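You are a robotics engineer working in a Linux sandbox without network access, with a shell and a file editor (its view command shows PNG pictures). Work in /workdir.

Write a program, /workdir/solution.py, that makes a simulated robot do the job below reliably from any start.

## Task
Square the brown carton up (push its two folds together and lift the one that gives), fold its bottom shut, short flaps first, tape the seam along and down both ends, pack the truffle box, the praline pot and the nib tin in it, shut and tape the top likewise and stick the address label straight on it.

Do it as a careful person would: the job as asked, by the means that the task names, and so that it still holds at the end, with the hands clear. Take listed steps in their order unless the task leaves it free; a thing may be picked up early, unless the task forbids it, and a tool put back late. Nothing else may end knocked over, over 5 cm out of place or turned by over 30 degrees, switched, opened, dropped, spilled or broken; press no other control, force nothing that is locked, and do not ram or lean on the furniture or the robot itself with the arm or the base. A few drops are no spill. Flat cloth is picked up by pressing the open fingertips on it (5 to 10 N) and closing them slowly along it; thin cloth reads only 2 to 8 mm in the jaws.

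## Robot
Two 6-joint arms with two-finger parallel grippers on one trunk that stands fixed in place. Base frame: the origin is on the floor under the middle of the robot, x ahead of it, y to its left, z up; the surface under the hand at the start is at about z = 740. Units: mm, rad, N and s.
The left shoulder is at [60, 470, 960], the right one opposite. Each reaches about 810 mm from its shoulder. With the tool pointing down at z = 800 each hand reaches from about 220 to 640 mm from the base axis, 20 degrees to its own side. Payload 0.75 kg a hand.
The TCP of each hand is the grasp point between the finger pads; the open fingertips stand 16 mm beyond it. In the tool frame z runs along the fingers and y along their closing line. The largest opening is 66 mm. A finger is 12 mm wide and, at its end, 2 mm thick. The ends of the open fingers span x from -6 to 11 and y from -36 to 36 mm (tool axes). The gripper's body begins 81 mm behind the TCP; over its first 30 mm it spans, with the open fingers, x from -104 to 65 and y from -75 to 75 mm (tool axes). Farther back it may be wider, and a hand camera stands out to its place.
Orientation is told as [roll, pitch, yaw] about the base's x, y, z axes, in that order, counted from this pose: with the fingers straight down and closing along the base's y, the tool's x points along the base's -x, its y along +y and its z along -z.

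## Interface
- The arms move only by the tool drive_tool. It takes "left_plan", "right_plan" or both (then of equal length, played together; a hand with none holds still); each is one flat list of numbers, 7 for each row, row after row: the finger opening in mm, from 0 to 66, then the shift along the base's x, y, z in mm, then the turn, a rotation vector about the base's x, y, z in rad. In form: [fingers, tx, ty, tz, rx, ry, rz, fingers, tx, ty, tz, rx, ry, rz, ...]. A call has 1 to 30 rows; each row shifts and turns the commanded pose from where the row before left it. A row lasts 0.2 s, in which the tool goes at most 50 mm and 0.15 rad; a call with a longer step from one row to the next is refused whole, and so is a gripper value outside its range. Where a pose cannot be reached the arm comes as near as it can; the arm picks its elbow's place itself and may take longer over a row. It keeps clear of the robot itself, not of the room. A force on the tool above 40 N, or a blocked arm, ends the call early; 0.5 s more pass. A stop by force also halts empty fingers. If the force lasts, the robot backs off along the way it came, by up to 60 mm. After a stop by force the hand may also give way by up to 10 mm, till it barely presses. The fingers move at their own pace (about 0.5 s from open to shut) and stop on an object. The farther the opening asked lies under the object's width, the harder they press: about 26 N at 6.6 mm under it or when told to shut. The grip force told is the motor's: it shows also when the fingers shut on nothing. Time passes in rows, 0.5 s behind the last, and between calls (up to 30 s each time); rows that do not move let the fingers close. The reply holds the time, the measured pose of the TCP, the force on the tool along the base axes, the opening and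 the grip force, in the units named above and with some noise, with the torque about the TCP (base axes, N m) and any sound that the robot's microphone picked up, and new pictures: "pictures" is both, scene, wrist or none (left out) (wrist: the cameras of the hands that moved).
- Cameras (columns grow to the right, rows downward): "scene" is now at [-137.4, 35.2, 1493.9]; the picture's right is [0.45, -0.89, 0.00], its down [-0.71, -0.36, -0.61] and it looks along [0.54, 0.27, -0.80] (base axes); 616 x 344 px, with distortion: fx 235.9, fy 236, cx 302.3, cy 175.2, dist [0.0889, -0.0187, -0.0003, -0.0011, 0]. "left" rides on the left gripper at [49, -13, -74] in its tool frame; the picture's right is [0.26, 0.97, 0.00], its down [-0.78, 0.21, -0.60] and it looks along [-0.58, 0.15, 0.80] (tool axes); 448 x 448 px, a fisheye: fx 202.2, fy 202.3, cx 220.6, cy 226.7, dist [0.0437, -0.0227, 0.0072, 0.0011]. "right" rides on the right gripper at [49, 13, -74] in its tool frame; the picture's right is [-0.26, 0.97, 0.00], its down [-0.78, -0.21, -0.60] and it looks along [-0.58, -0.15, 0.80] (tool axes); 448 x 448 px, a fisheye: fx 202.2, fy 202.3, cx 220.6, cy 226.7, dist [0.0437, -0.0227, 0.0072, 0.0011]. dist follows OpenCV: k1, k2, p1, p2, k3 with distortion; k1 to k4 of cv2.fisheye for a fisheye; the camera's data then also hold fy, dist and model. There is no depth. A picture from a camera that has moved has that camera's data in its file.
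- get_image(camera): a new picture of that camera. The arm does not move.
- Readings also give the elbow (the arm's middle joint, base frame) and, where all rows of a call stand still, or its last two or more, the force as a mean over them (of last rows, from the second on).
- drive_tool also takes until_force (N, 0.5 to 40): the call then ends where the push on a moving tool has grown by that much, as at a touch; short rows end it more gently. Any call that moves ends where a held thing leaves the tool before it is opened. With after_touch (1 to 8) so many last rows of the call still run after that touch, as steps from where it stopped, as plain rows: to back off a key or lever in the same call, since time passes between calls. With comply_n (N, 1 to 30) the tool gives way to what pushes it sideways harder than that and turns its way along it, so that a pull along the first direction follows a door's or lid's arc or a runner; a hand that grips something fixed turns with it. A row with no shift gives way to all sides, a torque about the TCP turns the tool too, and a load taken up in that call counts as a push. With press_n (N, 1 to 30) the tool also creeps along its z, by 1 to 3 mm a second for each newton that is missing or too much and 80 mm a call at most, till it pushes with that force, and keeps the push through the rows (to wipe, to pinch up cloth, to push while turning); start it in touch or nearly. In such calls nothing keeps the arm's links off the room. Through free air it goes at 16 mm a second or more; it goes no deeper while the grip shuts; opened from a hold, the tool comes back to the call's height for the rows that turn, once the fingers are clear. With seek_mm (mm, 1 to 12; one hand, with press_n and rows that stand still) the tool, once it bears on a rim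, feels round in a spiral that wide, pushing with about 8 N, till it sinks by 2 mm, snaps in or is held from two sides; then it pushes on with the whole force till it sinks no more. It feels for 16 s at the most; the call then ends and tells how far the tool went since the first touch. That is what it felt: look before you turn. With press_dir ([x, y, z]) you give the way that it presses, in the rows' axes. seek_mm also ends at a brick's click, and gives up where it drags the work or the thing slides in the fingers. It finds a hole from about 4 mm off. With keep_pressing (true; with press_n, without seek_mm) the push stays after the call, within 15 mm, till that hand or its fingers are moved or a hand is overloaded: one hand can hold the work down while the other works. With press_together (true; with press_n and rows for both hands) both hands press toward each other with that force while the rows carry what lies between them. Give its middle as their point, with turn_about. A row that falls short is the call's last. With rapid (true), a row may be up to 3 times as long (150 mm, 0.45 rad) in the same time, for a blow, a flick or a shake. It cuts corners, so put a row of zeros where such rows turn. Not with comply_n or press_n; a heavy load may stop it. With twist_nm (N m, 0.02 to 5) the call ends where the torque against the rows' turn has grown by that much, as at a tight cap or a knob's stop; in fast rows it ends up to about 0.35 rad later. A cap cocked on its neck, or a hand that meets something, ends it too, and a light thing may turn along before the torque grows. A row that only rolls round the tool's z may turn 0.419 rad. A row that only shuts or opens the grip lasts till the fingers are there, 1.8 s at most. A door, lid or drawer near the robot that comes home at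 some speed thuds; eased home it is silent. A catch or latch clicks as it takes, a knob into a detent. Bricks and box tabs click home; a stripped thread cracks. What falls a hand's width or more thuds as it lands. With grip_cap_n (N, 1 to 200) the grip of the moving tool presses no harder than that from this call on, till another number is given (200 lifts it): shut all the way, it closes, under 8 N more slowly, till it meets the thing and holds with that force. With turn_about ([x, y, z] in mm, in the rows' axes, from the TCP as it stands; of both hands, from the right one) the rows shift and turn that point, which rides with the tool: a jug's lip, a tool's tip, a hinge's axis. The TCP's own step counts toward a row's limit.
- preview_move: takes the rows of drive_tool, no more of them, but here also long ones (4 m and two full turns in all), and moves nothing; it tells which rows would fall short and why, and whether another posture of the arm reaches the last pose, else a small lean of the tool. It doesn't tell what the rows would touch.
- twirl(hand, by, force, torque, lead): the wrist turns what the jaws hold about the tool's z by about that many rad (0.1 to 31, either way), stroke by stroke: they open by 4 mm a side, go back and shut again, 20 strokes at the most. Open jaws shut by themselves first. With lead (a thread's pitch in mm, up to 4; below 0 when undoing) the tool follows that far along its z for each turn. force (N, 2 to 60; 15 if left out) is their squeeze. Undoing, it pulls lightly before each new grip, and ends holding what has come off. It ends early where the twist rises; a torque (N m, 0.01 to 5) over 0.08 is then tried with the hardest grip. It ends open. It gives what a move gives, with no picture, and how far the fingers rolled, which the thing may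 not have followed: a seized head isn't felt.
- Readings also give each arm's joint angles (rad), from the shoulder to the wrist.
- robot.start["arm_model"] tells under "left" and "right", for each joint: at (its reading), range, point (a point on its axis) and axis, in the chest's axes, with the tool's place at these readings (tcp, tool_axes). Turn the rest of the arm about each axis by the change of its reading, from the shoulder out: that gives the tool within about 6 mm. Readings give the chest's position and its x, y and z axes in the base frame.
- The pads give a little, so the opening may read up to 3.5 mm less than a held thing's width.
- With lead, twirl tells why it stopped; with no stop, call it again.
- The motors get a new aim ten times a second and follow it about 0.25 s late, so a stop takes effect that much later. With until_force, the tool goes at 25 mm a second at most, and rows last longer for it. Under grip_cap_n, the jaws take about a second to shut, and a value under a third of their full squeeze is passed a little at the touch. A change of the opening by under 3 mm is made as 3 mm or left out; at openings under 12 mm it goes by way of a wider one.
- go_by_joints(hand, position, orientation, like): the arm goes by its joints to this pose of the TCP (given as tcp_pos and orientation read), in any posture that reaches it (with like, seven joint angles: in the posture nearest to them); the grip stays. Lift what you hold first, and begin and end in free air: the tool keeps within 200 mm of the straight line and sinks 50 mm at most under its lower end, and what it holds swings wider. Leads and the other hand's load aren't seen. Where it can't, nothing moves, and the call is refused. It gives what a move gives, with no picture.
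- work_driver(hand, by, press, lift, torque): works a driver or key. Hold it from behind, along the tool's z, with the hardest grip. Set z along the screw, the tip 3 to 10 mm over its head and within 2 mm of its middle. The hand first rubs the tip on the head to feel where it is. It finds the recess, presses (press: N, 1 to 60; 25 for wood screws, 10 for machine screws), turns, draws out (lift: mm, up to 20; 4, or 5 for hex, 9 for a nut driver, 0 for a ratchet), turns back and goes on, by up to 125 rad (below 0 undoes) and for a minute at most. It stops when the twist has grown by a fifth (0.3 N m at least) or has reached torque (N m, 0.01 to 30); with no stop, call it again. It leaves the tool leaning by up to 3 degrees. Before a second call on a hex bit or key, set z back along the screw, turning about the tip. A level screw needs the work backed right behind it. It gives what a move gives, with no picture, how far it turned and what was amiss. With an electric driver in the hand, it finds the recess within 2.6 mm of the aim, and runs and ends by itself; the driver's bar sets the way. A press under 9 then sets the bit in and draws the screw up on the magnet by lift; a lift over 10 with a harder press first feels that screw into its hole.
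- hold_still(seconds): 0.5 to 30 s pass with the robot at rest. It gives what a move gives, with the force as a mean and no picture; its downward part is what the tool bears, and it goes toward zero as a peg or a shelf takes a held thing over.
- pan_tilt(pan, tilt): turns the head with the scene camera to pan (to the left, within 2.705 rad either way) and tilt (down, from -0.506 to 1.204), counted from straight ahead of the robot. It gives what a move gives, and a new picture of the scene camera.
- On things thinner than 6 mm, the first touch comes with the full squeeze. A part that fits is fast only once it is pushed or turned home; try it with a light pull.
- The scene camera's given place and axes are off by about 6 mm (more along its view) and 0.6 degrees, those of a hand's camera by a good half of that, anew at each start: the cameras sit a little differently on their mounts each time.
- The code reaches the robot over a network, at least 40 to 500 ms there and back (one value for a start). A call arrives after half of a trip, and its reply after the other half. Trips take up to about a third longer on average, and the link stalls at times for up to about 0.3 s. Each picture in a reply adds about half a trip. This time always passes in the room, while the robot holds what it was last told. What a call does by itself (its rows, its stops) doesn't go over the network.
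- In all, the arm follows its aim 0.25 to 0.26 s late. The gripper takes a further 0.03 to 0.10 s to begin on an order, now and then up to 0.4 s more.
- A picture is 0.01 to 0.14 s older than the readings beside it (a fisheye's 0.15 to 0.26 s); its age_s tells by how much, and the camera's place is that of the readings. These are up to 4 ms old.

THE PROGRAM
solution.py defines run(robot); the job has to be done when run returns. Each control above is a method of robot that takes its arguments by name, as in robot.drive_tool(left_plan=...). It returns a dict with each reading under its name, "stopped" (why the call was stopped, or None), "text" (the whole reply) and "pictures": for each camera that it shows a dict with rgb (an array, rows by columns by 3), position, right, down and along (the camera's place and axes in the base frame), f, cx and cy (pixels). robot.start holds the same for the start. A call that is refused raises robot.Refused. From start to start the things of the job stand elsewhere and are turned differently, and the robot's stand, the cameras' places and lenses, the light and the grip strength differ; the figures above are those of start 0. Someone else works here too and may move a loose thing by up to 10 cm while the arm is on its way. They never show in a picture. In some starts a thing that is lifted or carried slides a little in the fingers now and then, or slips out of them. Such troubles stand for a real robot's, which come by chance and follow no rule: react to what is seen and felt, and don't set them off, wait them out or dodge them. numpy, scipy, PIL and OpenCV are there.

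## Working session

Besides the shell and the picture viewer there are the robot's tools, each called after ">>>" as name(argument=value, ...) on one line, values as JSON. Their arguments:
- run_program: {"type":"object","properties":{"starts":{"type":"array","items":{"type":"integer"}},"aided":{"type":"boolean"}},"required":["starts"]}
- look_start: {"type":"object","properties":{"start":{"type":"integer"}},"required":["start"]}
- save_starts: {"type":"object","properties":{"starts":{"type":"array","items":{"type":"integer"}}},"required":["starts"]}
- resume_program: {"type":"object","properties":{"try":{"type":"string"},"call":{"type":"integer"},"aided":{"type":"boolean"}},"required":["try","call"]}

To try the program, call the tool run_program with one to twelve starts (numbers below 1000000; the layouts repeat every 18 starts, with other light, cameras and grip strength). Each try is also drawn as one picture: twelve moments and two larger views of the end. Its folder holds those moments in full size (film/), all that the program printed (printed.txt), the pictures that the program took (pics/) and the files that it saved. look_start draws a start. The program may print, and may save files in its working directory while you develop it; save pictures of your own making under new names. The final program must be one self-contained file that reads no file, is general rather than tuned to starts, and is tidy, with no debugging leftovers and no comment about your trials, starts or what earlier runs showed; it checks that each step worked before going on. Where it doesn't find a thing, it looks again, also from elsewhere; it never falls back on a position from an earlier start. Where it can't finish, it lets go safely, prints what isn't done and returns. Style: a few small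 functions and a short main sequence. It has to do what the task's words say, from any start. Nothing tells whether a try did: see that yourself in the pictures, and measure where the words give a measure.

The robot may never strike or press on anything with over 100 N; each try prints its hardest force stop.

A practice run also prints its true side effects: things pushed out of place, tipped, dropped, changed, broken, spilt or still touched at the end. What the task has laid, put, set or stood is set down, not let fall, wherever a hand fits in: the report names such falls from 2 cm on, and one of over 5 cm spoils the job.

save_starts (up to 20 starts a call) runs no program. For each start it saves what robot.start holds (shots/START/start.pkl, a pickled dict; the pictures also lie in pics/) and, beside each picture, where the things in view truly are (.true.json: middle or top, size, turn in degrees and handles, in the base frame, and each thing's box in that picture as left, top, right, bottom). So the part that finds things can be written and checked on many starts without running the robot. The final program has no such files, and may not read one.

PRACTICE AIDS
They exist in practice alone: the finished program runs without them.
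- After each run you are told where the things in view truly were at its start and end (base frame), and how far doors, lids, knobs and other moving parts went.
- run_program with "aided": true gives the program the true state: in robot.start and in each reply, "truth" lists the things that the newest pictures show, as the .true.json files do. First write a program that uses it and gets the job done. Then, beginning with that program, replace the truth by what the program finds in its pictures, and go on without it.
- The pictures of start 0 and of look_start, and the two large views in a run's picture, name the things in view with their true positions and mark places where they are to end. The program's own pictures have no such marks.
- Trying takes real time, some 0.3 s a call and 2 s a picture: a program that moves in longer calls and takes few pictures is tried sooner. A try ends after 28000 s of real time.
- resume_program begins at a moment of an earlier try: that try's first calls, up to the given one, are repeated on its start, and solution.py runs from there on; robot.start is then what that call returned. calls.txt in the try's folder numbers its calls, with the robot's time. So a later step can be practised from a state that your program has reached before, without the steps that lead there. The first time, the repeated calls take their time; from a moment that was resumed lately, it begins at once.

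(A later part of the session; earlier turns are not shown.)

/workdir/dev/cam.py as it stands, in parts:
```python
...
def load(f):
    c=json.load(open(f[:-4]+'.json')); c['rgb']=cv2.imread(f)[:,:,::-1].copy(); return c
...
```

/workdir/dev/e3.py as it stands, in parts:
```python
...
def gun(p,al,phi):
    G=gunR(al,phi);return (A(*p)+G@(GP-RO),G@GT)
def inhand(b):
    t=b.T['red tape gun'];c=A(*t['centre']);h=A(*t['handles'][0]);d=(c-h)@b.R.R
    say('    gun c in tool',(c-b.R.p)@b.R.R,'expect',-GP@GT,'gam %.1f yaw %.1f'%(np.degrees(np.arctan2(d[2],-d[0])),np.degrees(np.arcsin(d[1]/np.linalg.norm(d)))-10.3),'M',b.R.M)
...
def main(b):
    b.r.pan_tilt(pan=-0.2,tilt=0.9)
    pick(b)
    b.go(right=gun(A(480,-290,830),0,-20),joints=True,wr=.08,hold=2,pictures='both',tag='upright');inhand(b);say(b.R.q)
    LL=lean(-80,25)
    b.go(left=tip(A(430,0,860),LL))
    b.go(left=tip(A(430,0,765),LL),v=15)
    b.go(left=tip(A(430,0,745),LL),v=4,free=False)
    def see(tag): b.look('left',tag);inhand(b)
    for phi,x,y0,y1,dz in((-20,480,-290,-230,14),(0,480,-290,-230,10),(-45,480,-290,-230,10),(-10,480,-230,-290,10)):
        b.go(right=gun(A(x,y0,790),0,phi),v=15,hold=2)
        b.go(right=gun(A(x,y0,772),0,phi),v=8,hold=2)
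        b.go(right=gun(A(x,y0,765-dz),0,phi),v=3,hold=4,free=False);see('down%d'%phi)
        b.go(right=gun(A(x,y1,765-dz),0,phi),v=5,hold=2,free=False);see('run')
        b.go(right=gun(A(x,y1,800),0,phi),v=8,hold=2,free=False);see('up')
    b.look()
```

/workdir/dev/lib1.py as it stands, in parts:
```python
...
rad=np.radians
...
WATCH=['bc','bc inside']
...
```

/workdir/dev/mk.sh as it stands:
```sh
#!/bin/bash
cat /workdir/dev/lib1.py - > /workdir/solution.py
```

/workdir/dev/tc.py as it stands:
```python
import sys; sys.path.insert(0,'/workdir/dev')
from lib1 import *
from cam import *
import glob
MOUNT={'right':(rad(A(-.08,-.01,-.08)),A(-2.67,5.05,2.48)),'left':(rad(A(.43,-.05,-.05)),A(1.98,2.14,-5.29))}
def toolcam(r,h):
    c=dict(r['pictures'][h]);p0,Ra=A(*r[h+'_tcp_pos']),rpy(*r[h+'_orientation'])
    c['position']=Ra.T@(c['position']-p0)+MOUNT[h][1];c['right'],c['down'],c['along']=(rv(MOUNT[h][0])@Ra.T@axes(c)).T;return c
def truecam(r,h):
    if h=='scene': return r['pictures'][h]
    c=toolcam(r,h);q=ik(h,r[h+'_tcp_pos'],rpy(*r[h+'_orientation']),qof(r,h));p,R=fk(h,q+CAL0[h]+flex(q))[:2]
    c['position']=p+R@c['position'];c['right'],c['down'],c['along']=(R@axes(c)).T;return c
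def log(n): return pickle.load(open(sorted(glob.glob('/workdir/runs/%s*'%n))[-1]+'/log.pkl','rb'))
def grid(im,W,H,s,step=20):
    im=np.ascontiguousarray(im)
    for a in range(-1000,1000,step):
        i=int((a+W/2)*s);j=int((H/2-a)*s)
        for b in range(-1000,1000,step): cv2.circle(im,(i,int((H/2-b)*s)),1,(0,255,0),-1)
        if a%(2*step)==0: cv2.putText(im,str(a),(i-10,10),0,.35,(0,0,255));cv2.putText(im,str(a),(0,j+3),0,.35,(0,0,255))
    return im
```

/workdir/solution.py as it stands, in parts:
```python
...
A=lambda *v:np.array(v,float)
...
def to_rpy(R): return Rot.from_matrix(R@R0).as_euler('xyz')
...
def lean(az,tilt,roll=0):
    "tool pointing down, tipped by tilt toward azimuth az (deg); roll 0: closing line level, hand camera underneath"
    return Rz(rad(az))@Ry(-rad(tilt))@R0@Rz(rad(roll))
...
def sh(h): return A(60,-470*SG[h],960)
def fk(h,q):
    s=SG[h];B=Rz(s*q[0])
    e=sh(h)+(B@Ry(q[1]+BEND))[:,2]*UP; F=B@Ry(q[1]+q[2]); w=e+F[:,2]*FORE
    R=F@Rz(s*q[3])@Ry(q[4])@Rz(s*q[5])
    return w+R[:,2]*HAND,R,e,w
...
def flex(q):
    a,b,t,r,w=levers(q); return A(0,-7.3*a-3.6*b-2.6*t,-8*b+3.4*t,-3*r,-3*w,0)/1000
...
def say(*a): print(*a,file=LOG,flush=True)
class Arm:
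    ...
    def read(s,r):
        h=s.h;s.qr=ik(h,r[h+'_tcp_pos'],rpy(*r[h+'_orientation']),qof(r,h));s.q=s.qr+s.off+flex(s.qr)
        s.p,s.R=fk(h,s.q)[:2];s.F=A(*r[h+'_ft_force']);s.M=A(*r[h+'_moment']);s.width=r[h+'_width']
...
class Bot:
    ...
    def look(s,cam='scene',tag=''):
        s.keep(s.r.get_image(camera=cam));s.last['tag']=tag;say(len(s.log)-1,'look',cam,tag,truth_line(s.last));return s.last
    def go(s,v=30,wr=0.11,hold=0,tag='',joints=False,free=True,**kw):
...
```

View /tmp/m.png

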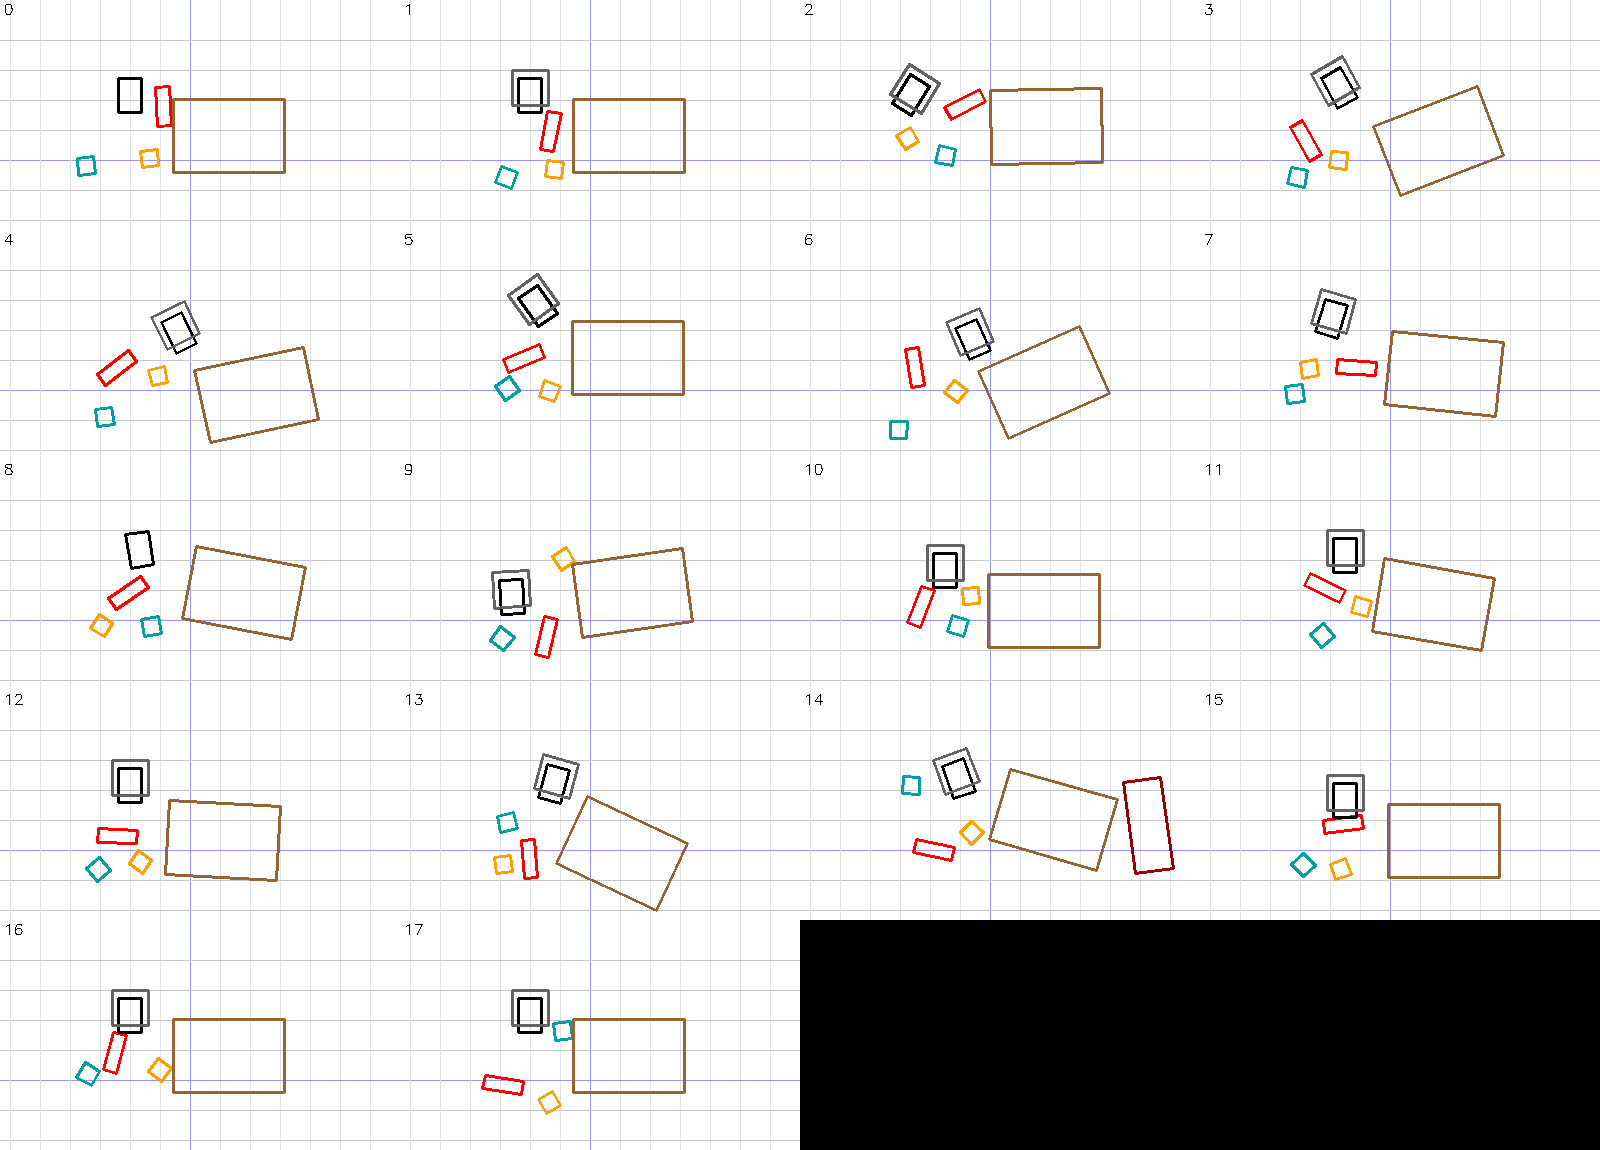

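```bash
cd /workdir; python3 - <<'E'
s=open('dev/e3.py').read()
i=s.index("    b.go(right=gun(A(480,-290,830)")
s=s[:i]+'''    b.go(left=(A(330,330,1000),lean(-60,35)),joints=True)
    b.go(right=gun(A(480,-20,900),90,-20),joints=True,wr=.08,hold=2,tag='upright');say(b.R.q)
    b.go(left=(A(400,200,920),lean(-70,70,180)),joints=True)
    def see(tag): b.look('left',tag);inhand(b)
    for phi,x0,x1,y,dz in((-20,480,390,-20,12),(-20,560,500,-20,12),(-20,440,380,-110,12)):
        b.go(right=gun(A(x0,y,790),90,phi),v=15,hold=2)
        b.go(right=gun(A(x0,y,772),90,phi),v=8,hold=2)
        b.go(right=gun(A(x0,y,764-dz),90,phi),v=3,hold=4,free=False);see('down%d'%phi)
        b.go(right=gun(A(x1,y,764-dz),90,phi),v=5,hold=2,free=False);see('run')
        b.go(right=gun(A(x1,y,800),90,phi),v=8,hold=2,free=False);see('up')
    b.look()
'''
open('dev/e4.py','w').write(s)
E
dev/mk.sh < dev/e4.py
cat > dev/dry.py <<'E'
# dry run of solution.py against an ideal robot: checks joint limits and reach
import sys,pickle,os,numpy as np
os.chdir('/tmp');sys.path.insert(0,'/workdir')
import solution as S
class Fake:
    def __init__(s):
        s.start=pickle.load(open(sorted(__import__('glob').glob('/workdir/runs/012*'))[-1]+'/log.pkl','rb'))[0];s.cur=dict(s.start);s.cur['stopped']=None;s.cur['text']=''
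    def __getattr__(s,n): return lambda **k:dict(s.cur)
    def drive_tool(s,**k):
        for h in('left','right'):
            a=s.b.arm[h];q=a.aim-a.off-S.flex(a.aim);p,R=S.fk(h,q)[:2]
            if np.linalg.norm(S.fk(h,q)[3]-S.sh(h))>600: print('REACH',h,p.round())
            s.cur[h+'_tcp_pos']=p;s.cur[h+'_orientation']=S.to_rpy(R);s.cur[h+'_joint angles']=np.insert(q,2,0)
        return dict(s.cur)
f=Fake();f.b=S.Bot(f);S.LOG=sys.stdout if len(sys.argv)>1 else open(os.devnull,'w')
S.inhand=lambda b:None
S.main(f.b);print('ok')
E
python3 dev/dry.py
```

```text
ok
```

>>> run_program(starts=[0], aided=true)

```text
start 0: the program ran to its end; ended at 80 s after 37 calls; force stops 0; side effects: order gun is still touched; picture: runs/013_start0/film.png
truly, at the start (base frame, mm): truffle box middle [578.0, 88.0, 757.0], turned 3.0 degrees; brown carton inside top [438.0, -55.0, 818.0], turned -90.0 degrees; praline pot middle [405.0, 134.0, 773.0], turned 6.0 degrees; nib tin middle [380.0, 346.0, 776.0], turned 5.0 degrees; address label middle [615.0, 200.0, 815.0], turned -90.0 degrees; brown carton left bottom flap middle [398.0, -20.0, 748.0], turned to 0.0 degrees (shut 90.0, open 0.0); brown carton front bottom flap middle [394.0, -55.0, 742.0], turned to 0.0 degrees (shut 90.0, open 0.0); brown carton back bottom flap middle [394.0, -205.0, 751.0], turned to 0.0 degrees (shut 90.0, open 0.0); brown carton left wall middle [480.0, -20.0, 748.0], turned to 2.0 degrees (shut 90.0, open 0.0); brown carton back wall middle [480.0, -205.0, 751.0], turned to 178.0 degrees (shut 90.0, open 0.0); brown carton left top flap middle [562.0, -20.0, 748.0], turned to 0.0 degrees (shut 90.0, open 0.0); brown carton front top flap middle [566.0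, -55.0, 742.0], turned to 0.0 degrees (shut 90.0, open 0.0)
truly, at the end (base frame, mm): brown carton middle [480.0, -55.0, 742.0], turned -90.0 degrees; truffle box middle [578.0, 88.0, 757.0], turned 3.0 degrees; brown carton inside top [438.0, -55.0, 819.0], turned -90.0 degrees; praline pot middle [405.0, 134.0, 773.0], turned 6.0 degrees; nib tin middle [380.0, 346.0, 776.0], turned 5.0 degrees; address label middle [615.0, 200.0, 815.0], turned -90.0 degrees; red tape gun middle [378.0, -107.0, 951.0], turned -3.0 degrees; brown carton front bottom flap middle [394.0, -55.0, 742.0], turned to 0.0 degrees (shut 90.0, open 0.0); brown carton left bottom flap middle [398.0, -20.0, 748.0], turned to 0.4 degrees (shut 90.0, open 0.0); brown carton back bottom flap middle [394.0, -205.0, 751.0], turned to 0.5 degrees (shut 90.0, open 0.0); brown carton left wall middle [480.0, -20.0, 748.0], turned to 2.0 degrees (shut 90.0, open 0.0); label feeder middle [641.0, 200.0, 777.0], turned -90.0 degrees; brown carton back wall middle [480.0, -205.0, 751.0], turned to 178.0 degrees (shut 90.0, open 0.0); brown carton left top flap middle [562.0, -20.0, 748.0], turned to 0.3 degrees (shut 90.0, open 0.0); brown carton back top flap middle [566.0, -205.0, 751.0], turned to 0.0 degrees (shut 90.0, open 0.0)
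truly, parts that move: brown carton left bottom flap turns from 90 (shut) to 0 (open) degrees: 0 at the start, 0 to 0.4 on the way, 0.4 at the end; brown carton front bottom flap turns from 90 (shut) to 0 (open) degrees: 0 at the start, 0 to 0 on the way, 0 at the end; brown carton back bottom flap turns from 90 (shut) to 0 (open) degrees: 0 at the start, 0 to 0.5 on the way, 0.5 at the end; brown carton left wall turns from 90 (shut) to 0 (open) degrees: 2 at the start, 2 to 2 on the way, 2 at the end; brown carton back wall turns from 90 (shut) to 0 (open) degrees: 178 at the start, 178 to 178 on the way, 178 at the end; brown carton left top flap turns from 90 (shut) to 0 (open) degrees: 0 at the start, 0 to 0.4 on the way, 0.3 at the end; brown carton front top flap turns from 90 (shut) to 0 (open) degrees: 0 at the start, 0 to 0 on the way, 0 at the end; brown carton back top flap turns from 90 (shut) to 0 (open) degrees: 0 at the start, 0 to 0 on the way, 0 at the end
```

```bash
cd /workdir; cut -c1-110 $(ls -d runs/*|tail -1)/log.txt | grep -v taken | tail -40; python3 dev/show.py - left,scene 16 18 20 24 26 28 32 34 36 37 38
```

```text
7 lift t22  R [ 462 -491  975] e[-1.1  0.   0.7] 0.6d F[ 2  1 -8] w21.8 | lbf=0 fbf=0 lw=2 rw=2 rbf=-0 rtf=-0 
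    gun c in tool [-38.13  23.87  23.38] expect [-38.74  17.    23.43] gam 37.7 yaw -0.4 M [-0.24  0.18 -0.05]
8  t25  L [ 331  331 1005] e[0.5 0.9 4.5] 1.5d F[ 6 -2  2] w66.0 | 
10 upright t34  R [ 448  -15 1085] e[ 0.2 -0.1 -2.3] 1.5d F[-8 -5 -6] w21.8 | 
[0.71 0.35 1.28 0.7  0.8  1.8 ]
11  t40  L [400 200 913] e[ 0.1  0.5 -7.3] 0.9d F[0 0 3] w66.0 | 
12  t42  R [448 -13 975] e[-0.1  2.2 -1.4] 0.7d F[ 1  0 -1] w21.8 | 
13  t44  R [446 -14 959] e[-1.9  0.9  0.3] 0.5d F[ 0  0 -1] w21.8 | 
14  t47  R [449 -13 950] e[ 0.3  1.7 10.8] 1.5d F[0 0 6] w21.8 | 
15 look left down-20 lw=2 lbf=0 fbf=0 ltf=0 bw=178 bbf=0 btf=0 rw=2 red tape gun [480 -13 912] y3 t91 bc insid
    gun c in tool [-37.16  15.74  27.98] expect [-38.74  17.    23.43] gam 37.2 yaw -0.1 M [-0.14  0.08  0.12]
16  t51  R [365 -17 949] e[ 6.7 -1.9  9.8] 2.1d F[6 5 0] w21.8 | 
17 look left run lbf=0 fbf=-0 lw=2 bbf=0 ltf=0 bw=178 rbf=-0 rw=2 red tape gun [397 -17 912] y1 t90 bc inside 
    gun c in tool [-36.84  16.    27.65] expect [-38.74  17.    23.43] gam 37.6 yaw -0.1 M [-0.04 -0.11  0.15]
18  t54  R [361 -18 984] e[ 3.2 -2.9 -2.7] 0.7d F[ 2  3 -9] w21.8 | 
19 look left up lbf=0 fbf=-0 lw=2 bbf=0 ltf=0 bw=178 rbf=-0 rw=2 red tape gun [392 -19 946] y-1 t90 bc inside 
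    gun c in tool [-37.06  15.89  27.74] expect [-38.74  17.    23.43] gam 37.5 yaw -0.1 M [ 0.04  0.13 -0.14]
20  t57  R [529 -18 974] e[ 0.8 -3.3 -2.5] 1.0d F[-9 -6 -4] w21.8 | 
21  t59  R [531 -16 961] e[ 2.7 -1.1  2. ] 0.4d F[ 0  0 -1] w21.8 | 
22  t61  R [530 -14 950] e[ 1.4  1.1 10.8] 1.8d F[ 0 -1  6] w21.8 | 
23 look left down-20 ltf=0 lw=2 lbf=0 fbf=-0 btf=0 bw=178 bbf=0 rtf=-0 red tape gun [561 -12 912] y2 t91 bc in
    gun c in tool [-36.27  15.53  29.15] expect [-38.74  17.    23.43] gam 37.6 yaw 0.0 M [-0.18  0.05  0.13]
24  t65  R [471 -13 949] e[ 3.1  1.7 10.1] 2.3d F[ 8  4 -1] w21.8 | 
25 look left run lw=2 lbf=0 ltf=0 fbf=-0 bw=178 bbf=0 btf=0 rw=2 red tape gun [503 -13 912] y1 t90 bc inside [
    gun c in tool [-36.92  15.48  27.69] expect [-38.74  17.    23.43] gam 36.5 yaw -0.2 M [-0.05 -0.09  0.18]
26  t67  R [466 -13 979] e[-1.7  1.6 -7.6] 0.7d F[ 3  2 -9] w21.8 | 
27 look left up lw=2 lbf=0 ltf=0 fbf=-0 bw=178 bbf=0 btf=0 rw=2 red tape gun [496 -14 941] y-2 t89 bc inside [
    gun c in tool [-36.73  15.14  27.5 ] expect [-38.74  17.    23.43] gam 36.3 yaw -0.2 M [-0.04  0.04 -0.07]
28  t70  R [ 408 -102  977] e[-0.6  2.8 -0.1] 0.3d F[ 8  6 -6] w21.8 | 
29  t71  R [ 408 -105  959] e[-0.3 -0.4  0.3] 0.2d F[-2 -2 -2] w21.8 | 
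30  t74  R [ 410 -104  950] e[ 2.   1.4 11.3] 1.8d F[-1 -1  8] w21.8 | 
31 look left down-20 fbf=0 lbf=0 bbf=0 lw=2 bw=178 rbf=-0 rw=2 ltf=0 btf=0 red tape gun [ 441 -104  915] y0 t9
    gun c in tool [-35.55  15.69  26.04] expect [-38.74  17.    23.43] gam 36.7 yaw 0.1 M [-0.11  0.01  0.1 ]
32  t78  R [ 352 -104  950] e[ 3.7  0.6 10.7] 2.3d F[6 3 0] w21.8 | 
33 look left run fbf=0 lbf=0 bbf=0 rbf=-0 lw=2 bw=178 rw=2 ltf=0 red tape gun [ 384 -105  914] y0 t90 bc insid
    gun c in tool [-36.49  16.36  26.54] expect [-38.74  17.    23.43] gam 36.8 yaw 0.5 M [ 0.12 -0.09  0.21]
34  t80  R [ 347 -106  987] e[-0.9 -0.6  0.2] 0.3d F[ 3  2 -9] w21.8 | 
35 look left up fbf=0 lbf=0 bbf=0 rbf=-0 lw=2 bw=178 rw=2 ltf=0 red tape gun [ 378 -107  950] y-3 t89 bc insid
    gun c in tool [-36.83  16.06  26.63] expect [-38.74  17.    23.43] gam 36.4 yaw 0.4 M [ 0.02  0.12 -0.1 ]
36 look scene  fbf=0 lbf=0 bbf=0 rbf=-0 lw=2 bw=178 rw=2 ltf=0 red tape gun [ 378 -107  951] y-3 t89 bc inside
```

View /tmp/m.png

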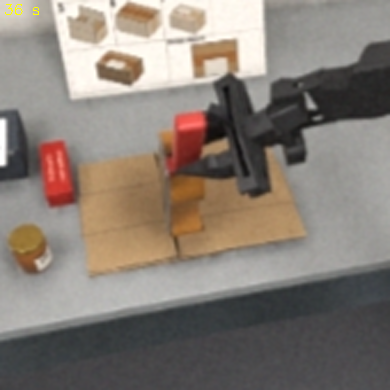

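```bash
cd /workdir
cat dev/pnp0.py | head -60; python3 - <<'E'
import sys;sys.path.insert(0,'/workdir/dev')
from tc import *
L=log('009')
for t in L[19]['truth']:
    if 'brown' in t['name']: print(t)
E
```

```text
import sys; sys.path.insert(0,'/workdir/dev')
from cam import *
from lib0 import *
from scipy.optimize import least_squares
from scipy.ndimage import map_coordinates as mc
def seg(a,b,n,kind,nrm):
    t=(np.arange(n)+.5)/n; P=np.outer(1-t,a)+np.outer(t,b)
    return [(p,kind,np.array(nrm,float)) for p in P]
zl=lambda y:752.5-(y+95)/150*5
M=[]
for x,xl,s in((357,360,-1),(603,600,1)):
    M+=seg([x,-102,753],[x,-308,753],20,0,[s,0,0])+seg([xl,-88,zl(-88)],[xl,48,zl(48)],14,0,[s,0,0])
    M+=seg([480+s*56,-95,752.5],[480+s*115,-95,752.5],8,1,[0,1,0])
    M+=seg([480+s*54,-313,753],[480+s*118,-313,753],7,0,[0,-1,0])+seg([480+s*54,53,zl(53)],[480+s*115,53,zl(53)],7,0,[0,1,0])
    M+=seg([480+s*48,-102,753],[480+s*48,-308,753],20,2,[1,0,0])
M+=seg([438,-316,753],[522,-316,753],8,0,[0,-1,0])
MP=np.array([m[0] for m in M]);MK=np.array([m[1] for m in M]);MN=np.array([m[2] for m in M])
def moved(c,x):
    d=dict(c);R=rv(x[:3]);d['position']=np.array(c['position'])+x[3:]
    for k in('right','down','along'): d[k]=R@c[k]
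    return d
def fit(c):
    im=c['rgb'].astype(np.float32);g=cv2.GaussianBlur(im,(0,0),.7);S=g.sum(2)+1
    a=(g[...,0]-g[...,2])/S;b=(g[...,0]-g[...,1])/S
    card=(a>.1)&(a<.26)&(b<.14)&(S>200)
    table=(a<.07)&(S>270)
    sc=cv2.GaussianBlur(card*1.-table*1.,(0,0),2)
    gx,gy=np.meshgrid(np.linspace(330,630,25),np.linspace(-345,85,36));G=np.c_[gx.ravel(),gy.ravel(),np.full(gx.size,752)]
    W=np.where((abs(G[:,0]-480)<123)&(abs(G[:,1]+130)<186),1,-2.)
    def score(x):
        u=proj(moved(c,x),G);return (mc(sc,[u[:,1],u[:,0]],order=1)*W).sum()
    rng=np.random.default_rng(0);x=np.zeros(6);sd=A(.08,.08,.06,8,8,8)
    for it in range(12):
        X=x+sd*rng.normal(size=(120,6));s=np.array([score(v)-((v[3:]/8)**2).sum() for v in X]);E=X[np.argsort(-s)[:15]];x=E.mean(0);sd=E.std(0)*1.2
    for rad in(8,5,3,2.5):
        d=moved(c,x);u=proj(d,MP);T=np.cross(MN,[0,0,1]);t=proj(d,MP+T)-u;n=np.c_[-t[:,1],t[:,0]];n/=np.linalg.norm(n,axis=1)[:,None]
        n*=np.sign(((proj(d,MP+MN)-u)*n).sum(1))[:,None];t=np.c_[-n[:,1],n[:,0]]
        ss=np.arange(-rad-3,rad+3.01,.25);Q=u[:,None]+ss[None,:,None]*n[:,None]
        smp=lambda I:sum(mc(I,[Q[...,1]+k*t[:,1:2],Q[...,0]+k*t[:,0:1]],order=1) for k in(-2,-1,0,1,2))/5
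        rb=smp(g[...,0]-g[...,2]);lum=smp(S);cd=smp(card*1.);tb=smp(table*1.)
        e0=rb[:,8:-16]-rb[:,16:-8];e1=(lum[:,4:-20]+lum[:,20:-4])/2-lum[:,12:-12]
        E=np.where(MK[:,None]==0,e0,e1);k=E.argmax(1);I=np.arange(len(k))
        ok=(cd[I,k]>.8)&np.where(MK==0,(tb[I,k+24]>.6)&(E[I,k]>15),(cd[I,k+24]>.8)&(E[I,k]>8))&(k>0)&(k<E.shape[1]-1)
        facing=((np.array(d['position'])-MP)*MN).sum(1)>0
        ok&=~((MK==0)&facing)|(rad>4)
        q=Q[I,k+12]
        f=lambda x:np.r_[((proj(moved(c,x),MP)-q)*n).sum(1)[ok],x[3:]/30]
        r=least_squares(f,x,loss='soft_l1',f_scale=.5,x_scale=[.01]*3+[3]*3);x=r.x
    cov=np.linalg.inv(r.jac.T@r.jac)
    return x,ok,q,n,np.median(abs(r.fun)),np.sqrt(np.diag(cov))*.5
if __name__=='__main__':
  for run in sys.argv[1:]:
    L=pickle.load(open(f'/workdir/runs/{run}/log.pkl','rb'));out=[]
    for r in L[1:]:
        for h,c in r['pictures'].items():
            if h=='scene': continue
            x,ok,q,n,res,sd=fit(c);p,R=np.array(r[h+'_tcp_pos']),rpy(*r[h+'_orientation'])
            dR=rv(x[:3]);dp=np.array(c['position'])+x[3:]+dR@(p-c['position'])-p
            out.append(dict(h=h,q=qof(r,h),c={k:v for k,v in c.items() if k!='rgb'},x=x,P=MP[ok],uv=q[ok],n=n[ok],F=r[h+'_ft_force'],M=r[h+'_moment'],p=p,R=R,res=res,sd=sd,dp=dp))
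            print(h,ok.sum(),'%.2f'%res,'rot',np.round(np.degrees(x[:3]),1),'tool',np.round(np.degrees(x[:3]@R),1),'dtcp',np.round(dp,1),'sd %.1f'%sd[3:].max(),np.round(qof(r,h),1))
{'name': 'brown carton', 'centre': [399.0, -187.0, 745.0], 'size': [220.0, 96.0, 4.0], 'yaw': -88.0, 'tilt': 2, 'foot_top_z': [740.0, 750.0]}
{'name': 'brown carton inside', 'top': [357.0, -191.0, 822.0], 'size': [208.0, 138.0], 'yaw': -88.0}
{'name': 'brown carton left wall', 'centre': [396.0, -98.0, 823.0], 'moves': 'turns', 'axis': [-1.0, -0.04, 0.0], 'pivot': [397.0, -121.0, 894.0], 'now': 74.6, 'shut_open': [90.0, 0.0]}
{'name': 'brown carton right wall', 'centre': [404.0, -321.0, 815.0], 'moves': 'turns', 'axis': [-1.0, -0.04, 0.0], 'pivot': [403.0, -297.0, 744.0], 'now': 74.6, 'shut_open': [90.0, 0.0]}
{'name': 'brown carton right bottom flap', 'centre': [322.0, -324.0, 815.0], 'handles': [[292.0, -317.0, 792.0]], 'moves': 'turns', 'axis': [-0.01, 0.29, -0.96], 'pivot': [360.0, -322.0, 815.0], 'now': 0.2, 'shut_open': [90.0, 0.0]}
{'name': 'brown carton left top flap', 'centre': [479.0, -95.0, 823.0], 'handles': [[508.0, -94.0, 823.0]], 'moves': 'turns', 'axis': [-0.01, 0.29, -0.96], 'pivot': [440.0, -96.0, 823.0], 'now': 0.0, 'shut_open': [90.0, 0.0]}
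{'name': 'brown carton left bottom flap', 'centre': [314.0, -100.0, 823.0], 'handles': [[284.0, -109.0, 846.0]], 'moves': 'turns', 'axis': [0.01, -0.29, 0.96], 'pivot': [352.0, -99.0, 823.0], 'now': 0.0, 'shut_open': [90.0, 0.0]}
{'name': 'brown carton back wall', 'centre': [401.0, -231.0, 892.0], 'moves': 'turns', 'axis': [-1.0, -0.04, 0.0], 'pivot': [405.0, -341.0, 887.0], 'now': 105.4, 'shut_open': [90.0, 0.0]}
{'name': 'brown carton back bottom flap', 'centre': [315.0, -234.0, 892.0], 'handles': [[286.0, -271.0, 891.0]], 'moves': 'turns', 'axis': [0.04, -1.0, -0.03], 'pivot': [353.0, -233.0, 892.0], 'now': 0.0, 'shut_open': [90.0, 0.0]}
{'name': 'brown carton right top flap', 'centre': [486.0, -318.0, 815.0], 'handles': [[516.0, -317.0, 815.0]], 'moves': 'turns', 'axis': [0.01, -0.29, 0.96], 'pivot': [448.0, -319.0, 815.0], 'now': -0.0, 'shut_open': [90.0, 0.0]}
{'name': 'brown carton front top flap', 'centre': [486.0, -184.0, 746.0], 'handles': [[515.0, -183.0, 747.0]], 'moves': 'turns', 'axis': [0.04, -1.0, -0.03], 'pivot': [448.0, -185.0, 745.0], 'now': 1.3, 'shut_open': [90.0, 0.0]}
{'name': 'brown carton front bottom flap', 'centre': [313.0, -190.0, 745.0], 'handles': [[282.0, -156.0, 747.0]], 'moves': 'turns', 'axis': [-0.04, 1.0, 0.03], 'pivot': [351.0, -189.0, 745.0], 'now': 0.3, 'shut_open': [90.0, 0.0]}
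```

```bash
cd /workdir; cat > dev/box1.py <<'E'
def tip(p,R,*w): return (np.array(p,float)-16*R[:,2],R,*w)
SIDES=('left','right','front','back')
class Box:
    "origin in the middle; axes: toward left wall, toward back wall, toward the top"
    def __init__(s,p,R,th): s.p,s.R,s.th=np.array(p,float),R,th
    def wall(s,n):
        "middle, outward normal, direction along the crease, half width (own axes)"
        d=A(-np.cos(s.th),np.sin(s.th),0);m=A(d[1],-d[0],0)
        return {'left':(110*X+2*m,m,d,75),'right':(-110*X-2*m,-m,-d,75),'front':(-75*d-2*Y,-Y,X,110),'back':(75*d+2*Y,Y,-X,110)}[n]
    def hinge(s,n,end):
        "pivot, open direction, inward direction, axis (base frame); end -1 bottom, +1 top"
        c,m,e,_=s.wall(n);return s.p+s.R@(c+Z*end*(44 if n in('left','right') else 48)),s.R[:,2]*end,-s.R@m,s.R@e
    def at(s,*v): return s.p+s.R@A(*v)
def truebox(r):
    T={t['name'][13:]:t for t in r['truth'] if t['name'].startswith('brown carton')}
    th=[T[n+' wall']['now'] if n!='back' else 180-T['back wall']['now'] for n in('left','right','back') if n+' wall' in T]
    B=Box(A(0,0,0),np.eye(3),rad(np.mean(th)) if th else np.pi/2);P=[];Q=[]
    for n in SIDES:
        for e,w in((-1,' bottom flap'),(1,' top flap')):
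            if n+w in T: P.append(B.hinge(n,e)[0]);Q.append(T[n+w]['pivot'])
        w=n+' wall' if n!='front' else ''
        if w in T: P.append(B.wall(n)[0]);Q.append(T[w]['centre'])
    P,Q=np.array(P),np.array(Q);R,e=Rot.align_vectors(Q-Q.mean(0),P-P.mean(0));B.R=R.as_matrix();B.p=Q.mean(0)-B.R@P.mean(0)
    say('    box',B.p.round(),'a',B.R[:,0],'c',B.R[:,2],'th %.0f n%d e%.1f'%(np.degrees(B.th),len(P),e));return B
def onflap(H,r,a,off=6,s=0):
    P,d,n,e=H;a=rad(a);return P+(d*np.cos(a)+n*np.sin(a))*r+(d*np.sin(a)-n*np.cos(a))*off+e*s
WATCH[:]=[]
E
cat > dev/e5.py <<'E'
def main(b):
    B=truebox(b.look())
    H=B.hinge('back',-1);D=lean(20,55,180)
    b.go(right=tip(A(330,-330,990),D,0),joints=True)
    b.go(right=tip(onflap(H,55,-25),D),hold=2)
    last=-25
    for top in(20,40,65,90,115,135):
        b.go(right=[tip(onflap(H,55,a),D) for a in np.linspace(last,top,6)],v=8,hold=3,pictures='scene',tag='push%d'%top,free=False)
        last=max(-20,top-60)
        b.go(right=[tip(onflap(H,55,a),D) for a in np.linspace(top,last,4)],v=12,hold=5,pictures='scene',tag='off',free=False)
        B=truebox(b.last);H=B.hinge('back',-1)
    b.r.hold_still(seconds=25);b.look()
E
cat dev/box1.py dev/e5.py | dev/mk.sh; tail -3 runs/009*/calls.txt | cut -c1-100
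```

```text
19 38.4 s drive_tool
20 44.0 s hold_still
21 44.0 s get_image
```

>>> resume_program(try="009_start0", call=21, aided=true)

```text
start 0: the program ran to its end; ended at 94 s after 17 calls; force stops 0; side effects: none; picture: runs/014_start0/film.png
truly, at the start (base frame, mm): truffle box middle [578.0, 88.0, 757.0], turned 3.0 degrees; brown carton inside top [438.0, -55.0, 818.0], turned -90.0 degrees; praline pot middle [405.0, 134.0, 773.0], turned 6.0 degrees; nib tin middle [380.0, 346.0, 776.0], turned 5.0 degrees; address label middle [615.0, 200.0, 815.0], turned -90.0 degrees; brown carton left bottom flap middle [398.0, -20.0, 748.0], turned to 0.0 degrees (shut 90.0, open 0.0); brown carton front bottom flap middle [394.0, -55.0, 742.0], turned to 0.0 degrees (shut 90.0, open 0.0); brown carton back bottom flap middle [394.0, -205.0, 751.0], turned to 0.0 degrees (shut 90.0, open 0.0); brown carton left wall middle [480.0, -20.0, 748.0], turned to 2.0 degrees (shut 90.0, open 0.0); brown carton back wall middle [480.0, -205.0, 751.0], turned to 178.0 degrees (shut 90.0, open 0.0); brown carton left top flap middle [562.0, -20.0, 748.0], turned to 0.0 degrees (shut 90.0, open 0.0); brown carton front top flap middle [566.0, -55.0, 742.0], turned to 0.0 degrees (shut 90.0, open 0.0)
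truly, at the end (base frame, mm): brown carton middle [405.0, -191.0, 742.0], turned -87.0 degrees; truffle box middle [578.0, 88.0, 757.0], turned 3.0 degrees; brown carton inside top [363.0, -193.0, 818.0], turned -87.0 degrees; praline pot middle [417.0, 137.0, 773.0], turned 8.0 degrees; nib tin middle [380.0, 346.0, 776.0], turned 5.0 degrees; address label middle [615.0, 200.0, 815.0], turned -90.0 degrees; brown carton back bottom flap middle [326.0, -317.0, 833.0], turned to 0.0 degrees (shut 90.0, open 0.0); brown carton left wall middle [402.0, -141.0, 789.0], turned to 35.6 degrees (shut 90.0, open 0.0); brown carton right bottom flap middle [333.0, -367.0, 786.0], turned to 0.2 degrees (shut 90.0, open 0.0); brown carton left bottom flap middle [320.0, -145.0, 789.0], turned to 0.0 degrees (shut 90.0, open 0.0); brown carton back wall middle [412.0, -312.0, 833.0], turned to 144.4 degrees (shut 90.0, open 0.0); brown carton left top flap middle [485.0, -136.0, 789.0], turned to 0.0 degrees (shut 90.0, open 0.0); brown carton front bottom flap middle [319.0, -196.0, 742.0], turned to 0.3 degrees (shut 90.0, open 0.0); brown carton back top flap middle [498.0, -307.0, 833.0], turned to 0.0 degrees (shut 90.0, open 0.0); red tape gun middle [504.0, -466.0, 769.0], turned 10.0 degrees; label feeder middle [641.0, 200.0, 777.0], turned -90.0 degrees
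truly, parts that move: brown carton left bottom flap turns from 90 (shut) to 0 (open) degrees: 0 at the start, 0 to 0 on the way, 0 at the end; brown carton front bottom flap turns from 90 (shut) to 0 (open) degrees: 0 at the start, 0 to 0.3 on the way, 0.3 at the end; brown carton back bottom flap turns from 90 (shut) to 0 (open) degrees: 0 at the start, 0 to 0 on the way, 0 at the end; brown carton left wall turns from 90 (shut) to 0 (open) degrees: 2 at the start, 2 to 97.3 on the way, 35.6 at the end; brown carton back wall turns from 90 (shut) to 0 (open) degrees: 178 at the start, 82.7 to 178 on the way, 144.4 at the end; brown carton left top flap turns from 90 (shut) to 0 (open) degrees: 0 at the start, 0 to 0 on the way, 0 at the end; brown carton front top flap turns from 90 (shut) to 0 (open) degrees: 0 at the start, 0 to 1.3 on the way, 1.2 at the end; brown carton back top flap turns from 90 (shut) to 0 (open) degrees: 0 at the start, 0 to 0 on the way, 0 at the end
```

```bash
cd /workdir; cut -c1-170 $(ls -d runs/*|tail -1)/log.txt | grep -v taken | tail -40; C=[380,-200,830] python3 dev/show.py - scene
```

```text
1 look scene  lw=75 rbf=0 ltf=0 lbf=0 bw=105 bbf=0 ftf=1 fbf=0 btf=0
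    box [ 400. -209.  819.] a [-0.04  1.    0.03] c [ 1.    0.04 -0.  ] th 75 n10 e1.6
2  t49  R [ 316 -332 1009] e[-1.7  2.3 10.2] 1.9d F[4 1 2] w0.0 | 
3  t51  R [ 293 -240  921] e[-0.7  0.1 -8.8] 1.1d F[-1 -4  1] w0.0 | 
4 push20 t54  R [ 285 -237  886] e[-1.6  2.2 -1.9] 0.8d F[-1  0  3] w0.0 | lw=36 bbf=0 lbf=0 ltf=0 fbf=0 ftf=1 bw=144 rbf=0 btf=0
5 off t57  R [ 288 -238  929] e[-2.9  2.   3.4] 0.6d F[-1  2 -4] w0.0 | lw=36 lbf=0 ltf=0 bbf=0 fbf=0 ftf=1 bw=144 rbf=0 btf=0
    box [ 408. -252.  787.] a [-0.06  1.   -0.  ] c [1.   0.06 0.  ] th 36 n10 e1.1
   >> right hand out of reach, approached as far as the arm can: row 14 (row 14: the arm would meet the robot's body; short by 5.0 mm and 0.0 rad)
6 push40 t60  R [ 301 -320  865] e[-4.6  2.8 53.4] 0.9d F[0 1 3] w0.0 | bbf=0 lw=36 rbf=0 lbf=0 bw=144 ltf=0 fbf=0 ftf=1 btf=0
   >> right hand out of reach, approached as far as the arm can: row 1 (row 1: the arm would meet the robot's body; short by 11.0 mm and 0.017 rad)
7 off t61  R [ 301 -320  865] e[-1.1  3.  -1.9] 0.9d F[0 0 4] w0.0 | bbf=0 lw=36 rbf=0 lbf=0 bw=144 ltf=0 fbf=0 ftf=1 btf=0
    box [ 408. -252.  787.] a [-0.06  1.   -0.  ] c [1.   0.06 0.  ] th 36 n10 e1.1
   >> right hand out of reach, approached as far as the arm can: row 2 (row 2: the arm would meet the robot's body; short by 9.0 mm and 0.017 rad)
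8 push65 t62  R [ 304 -322  870] e[-19.1  -0.2  75. ] 1.3d F[2 0 3] w0.0 | bbf=0 lw=36 rbf=0 lbf=0 bw=144 ltf=0 fbf=0 ftf=1 btf=0
   >> right hand out of reach, approached as far as the arm can: row 1 (row 1: the arm would meet the robot's body; short by 12.0 mm and 0.017 rad)
9 off t63  R [ 304 -322  870] e[ 7.4  1.2 26.5] 1.3d F[1 0 2] w0.0 | bbf=0 lw=36 rbf=0 lbf=0 bw=144 ltf=0 fbf=0 ftf=1 btf=0
    box [ 408. -252.  787.] a [-0.06  1.   -0.  ] c [1.   0.06 0.  ] th 36 n10 e1.1
   >> right hand out of reach, approached as far as the arm can: row 1 (row 1: the arm would meet the robot's body; short by 7.0 mm and 0.0 rad)
10 push90 t64  R [ 304 -322  870] e[-41.9  -1.6  82.6] 1.3d F[1 0 2] w0.0 | bbf=0 lw=36 rbf=0 lbf=0 bw=144 ltf=0 fbf=0 ftf=1 btf=0
   >> right hand out of reach, approached as far as the arm can: row 1 (row 1: the arm would meet the robot's body; short by 12.0 mm and 0.017 rad)
11 off t65  R [ 304 -321  869] e[ 2.4  1.2 49.2] 1.3d F[ 0 -1  3] w0.0 | bbf=0 lw=36 rbf=0 lbf=0 bw=144 ltf=0 fbf=0 ftf=1 btf=0
    box [ 408. -252.  787.] a [-0.06  1.   -0.  ] c [1.   0.06 0.  ] th 36 n10 e1.1
   >> right hand out of reach, approached as far as the arm can: row 1 (row 1: the arm would meet the robot's body; short by 7.0 mm and 0.0 rad)
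12 push115 t66  R [ 304 -322  869] e[-65.9  -2.9  79.3] 1.2d F[ 0 -1  4] w0.0 | bbf=0 lw=36 rbf=0 lbf=0 bw=144 ltf=0 fbf=0 ftf=1 btf=0
   >> right hand out of reach, approached as far as the arm can: row 1 (row 1: the arm would meet the robot's body; short by 15.0 mm and 0.017 rad)
13 off t66  R [ 304 -322  869] e[-11.7   0.2  68.4] 1.2d F[ 0 -1  4] w0.0 | bbf=0 lw=36 rbf=0 lbf=0 bw=144 ltf=0 fbf=0 ftf=1 btf=0
    box [ 408. -252.  787.] a [-0.06  1.   -0.  ] c [1.   0.06 0.  ] th 36 n10 e1.1
   >> right hand out of reach, approached as far as the arm can: row 1 (row 1: the arm would meet the robot's body; short by 8.0 mm and 0.0 rad)
14 push135 t67  R [ 304 -322  869] e[-82.8  -4.   69.9] 1.2d F[-1 -1  4] w0.0 | bbf=0 lw=36 rbf=0 lbf=0 bw=144 ltf=0 fbf=0 ftf=1 btf=0
   >> right hand out of reach, approached as far as the arm can: row 1 (row 1: the arm would meet the robot's body; short by 15.0 mm and 0.017 rad)
15 off t68  R [ 304 -322  869] e[-28.3  -0.8  78.4] 1.2d F[ 0 -1  4] w0.0 | bbf=0 lw=36 rbf=0 lbf=0 bw=144 ltf=0 fbf=0 ftf=1 btf=0
    box [ 408. -252.  787.] a [-0.06  1.   -0.  ] c [1.   0.06 0.  ] th 36 n10 e1.1
16 look scene  bbf=0 lw=36 rbf=0 lbf=0 bw=144 ltf=0 fbf=0 ftf=1 btf=0
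```

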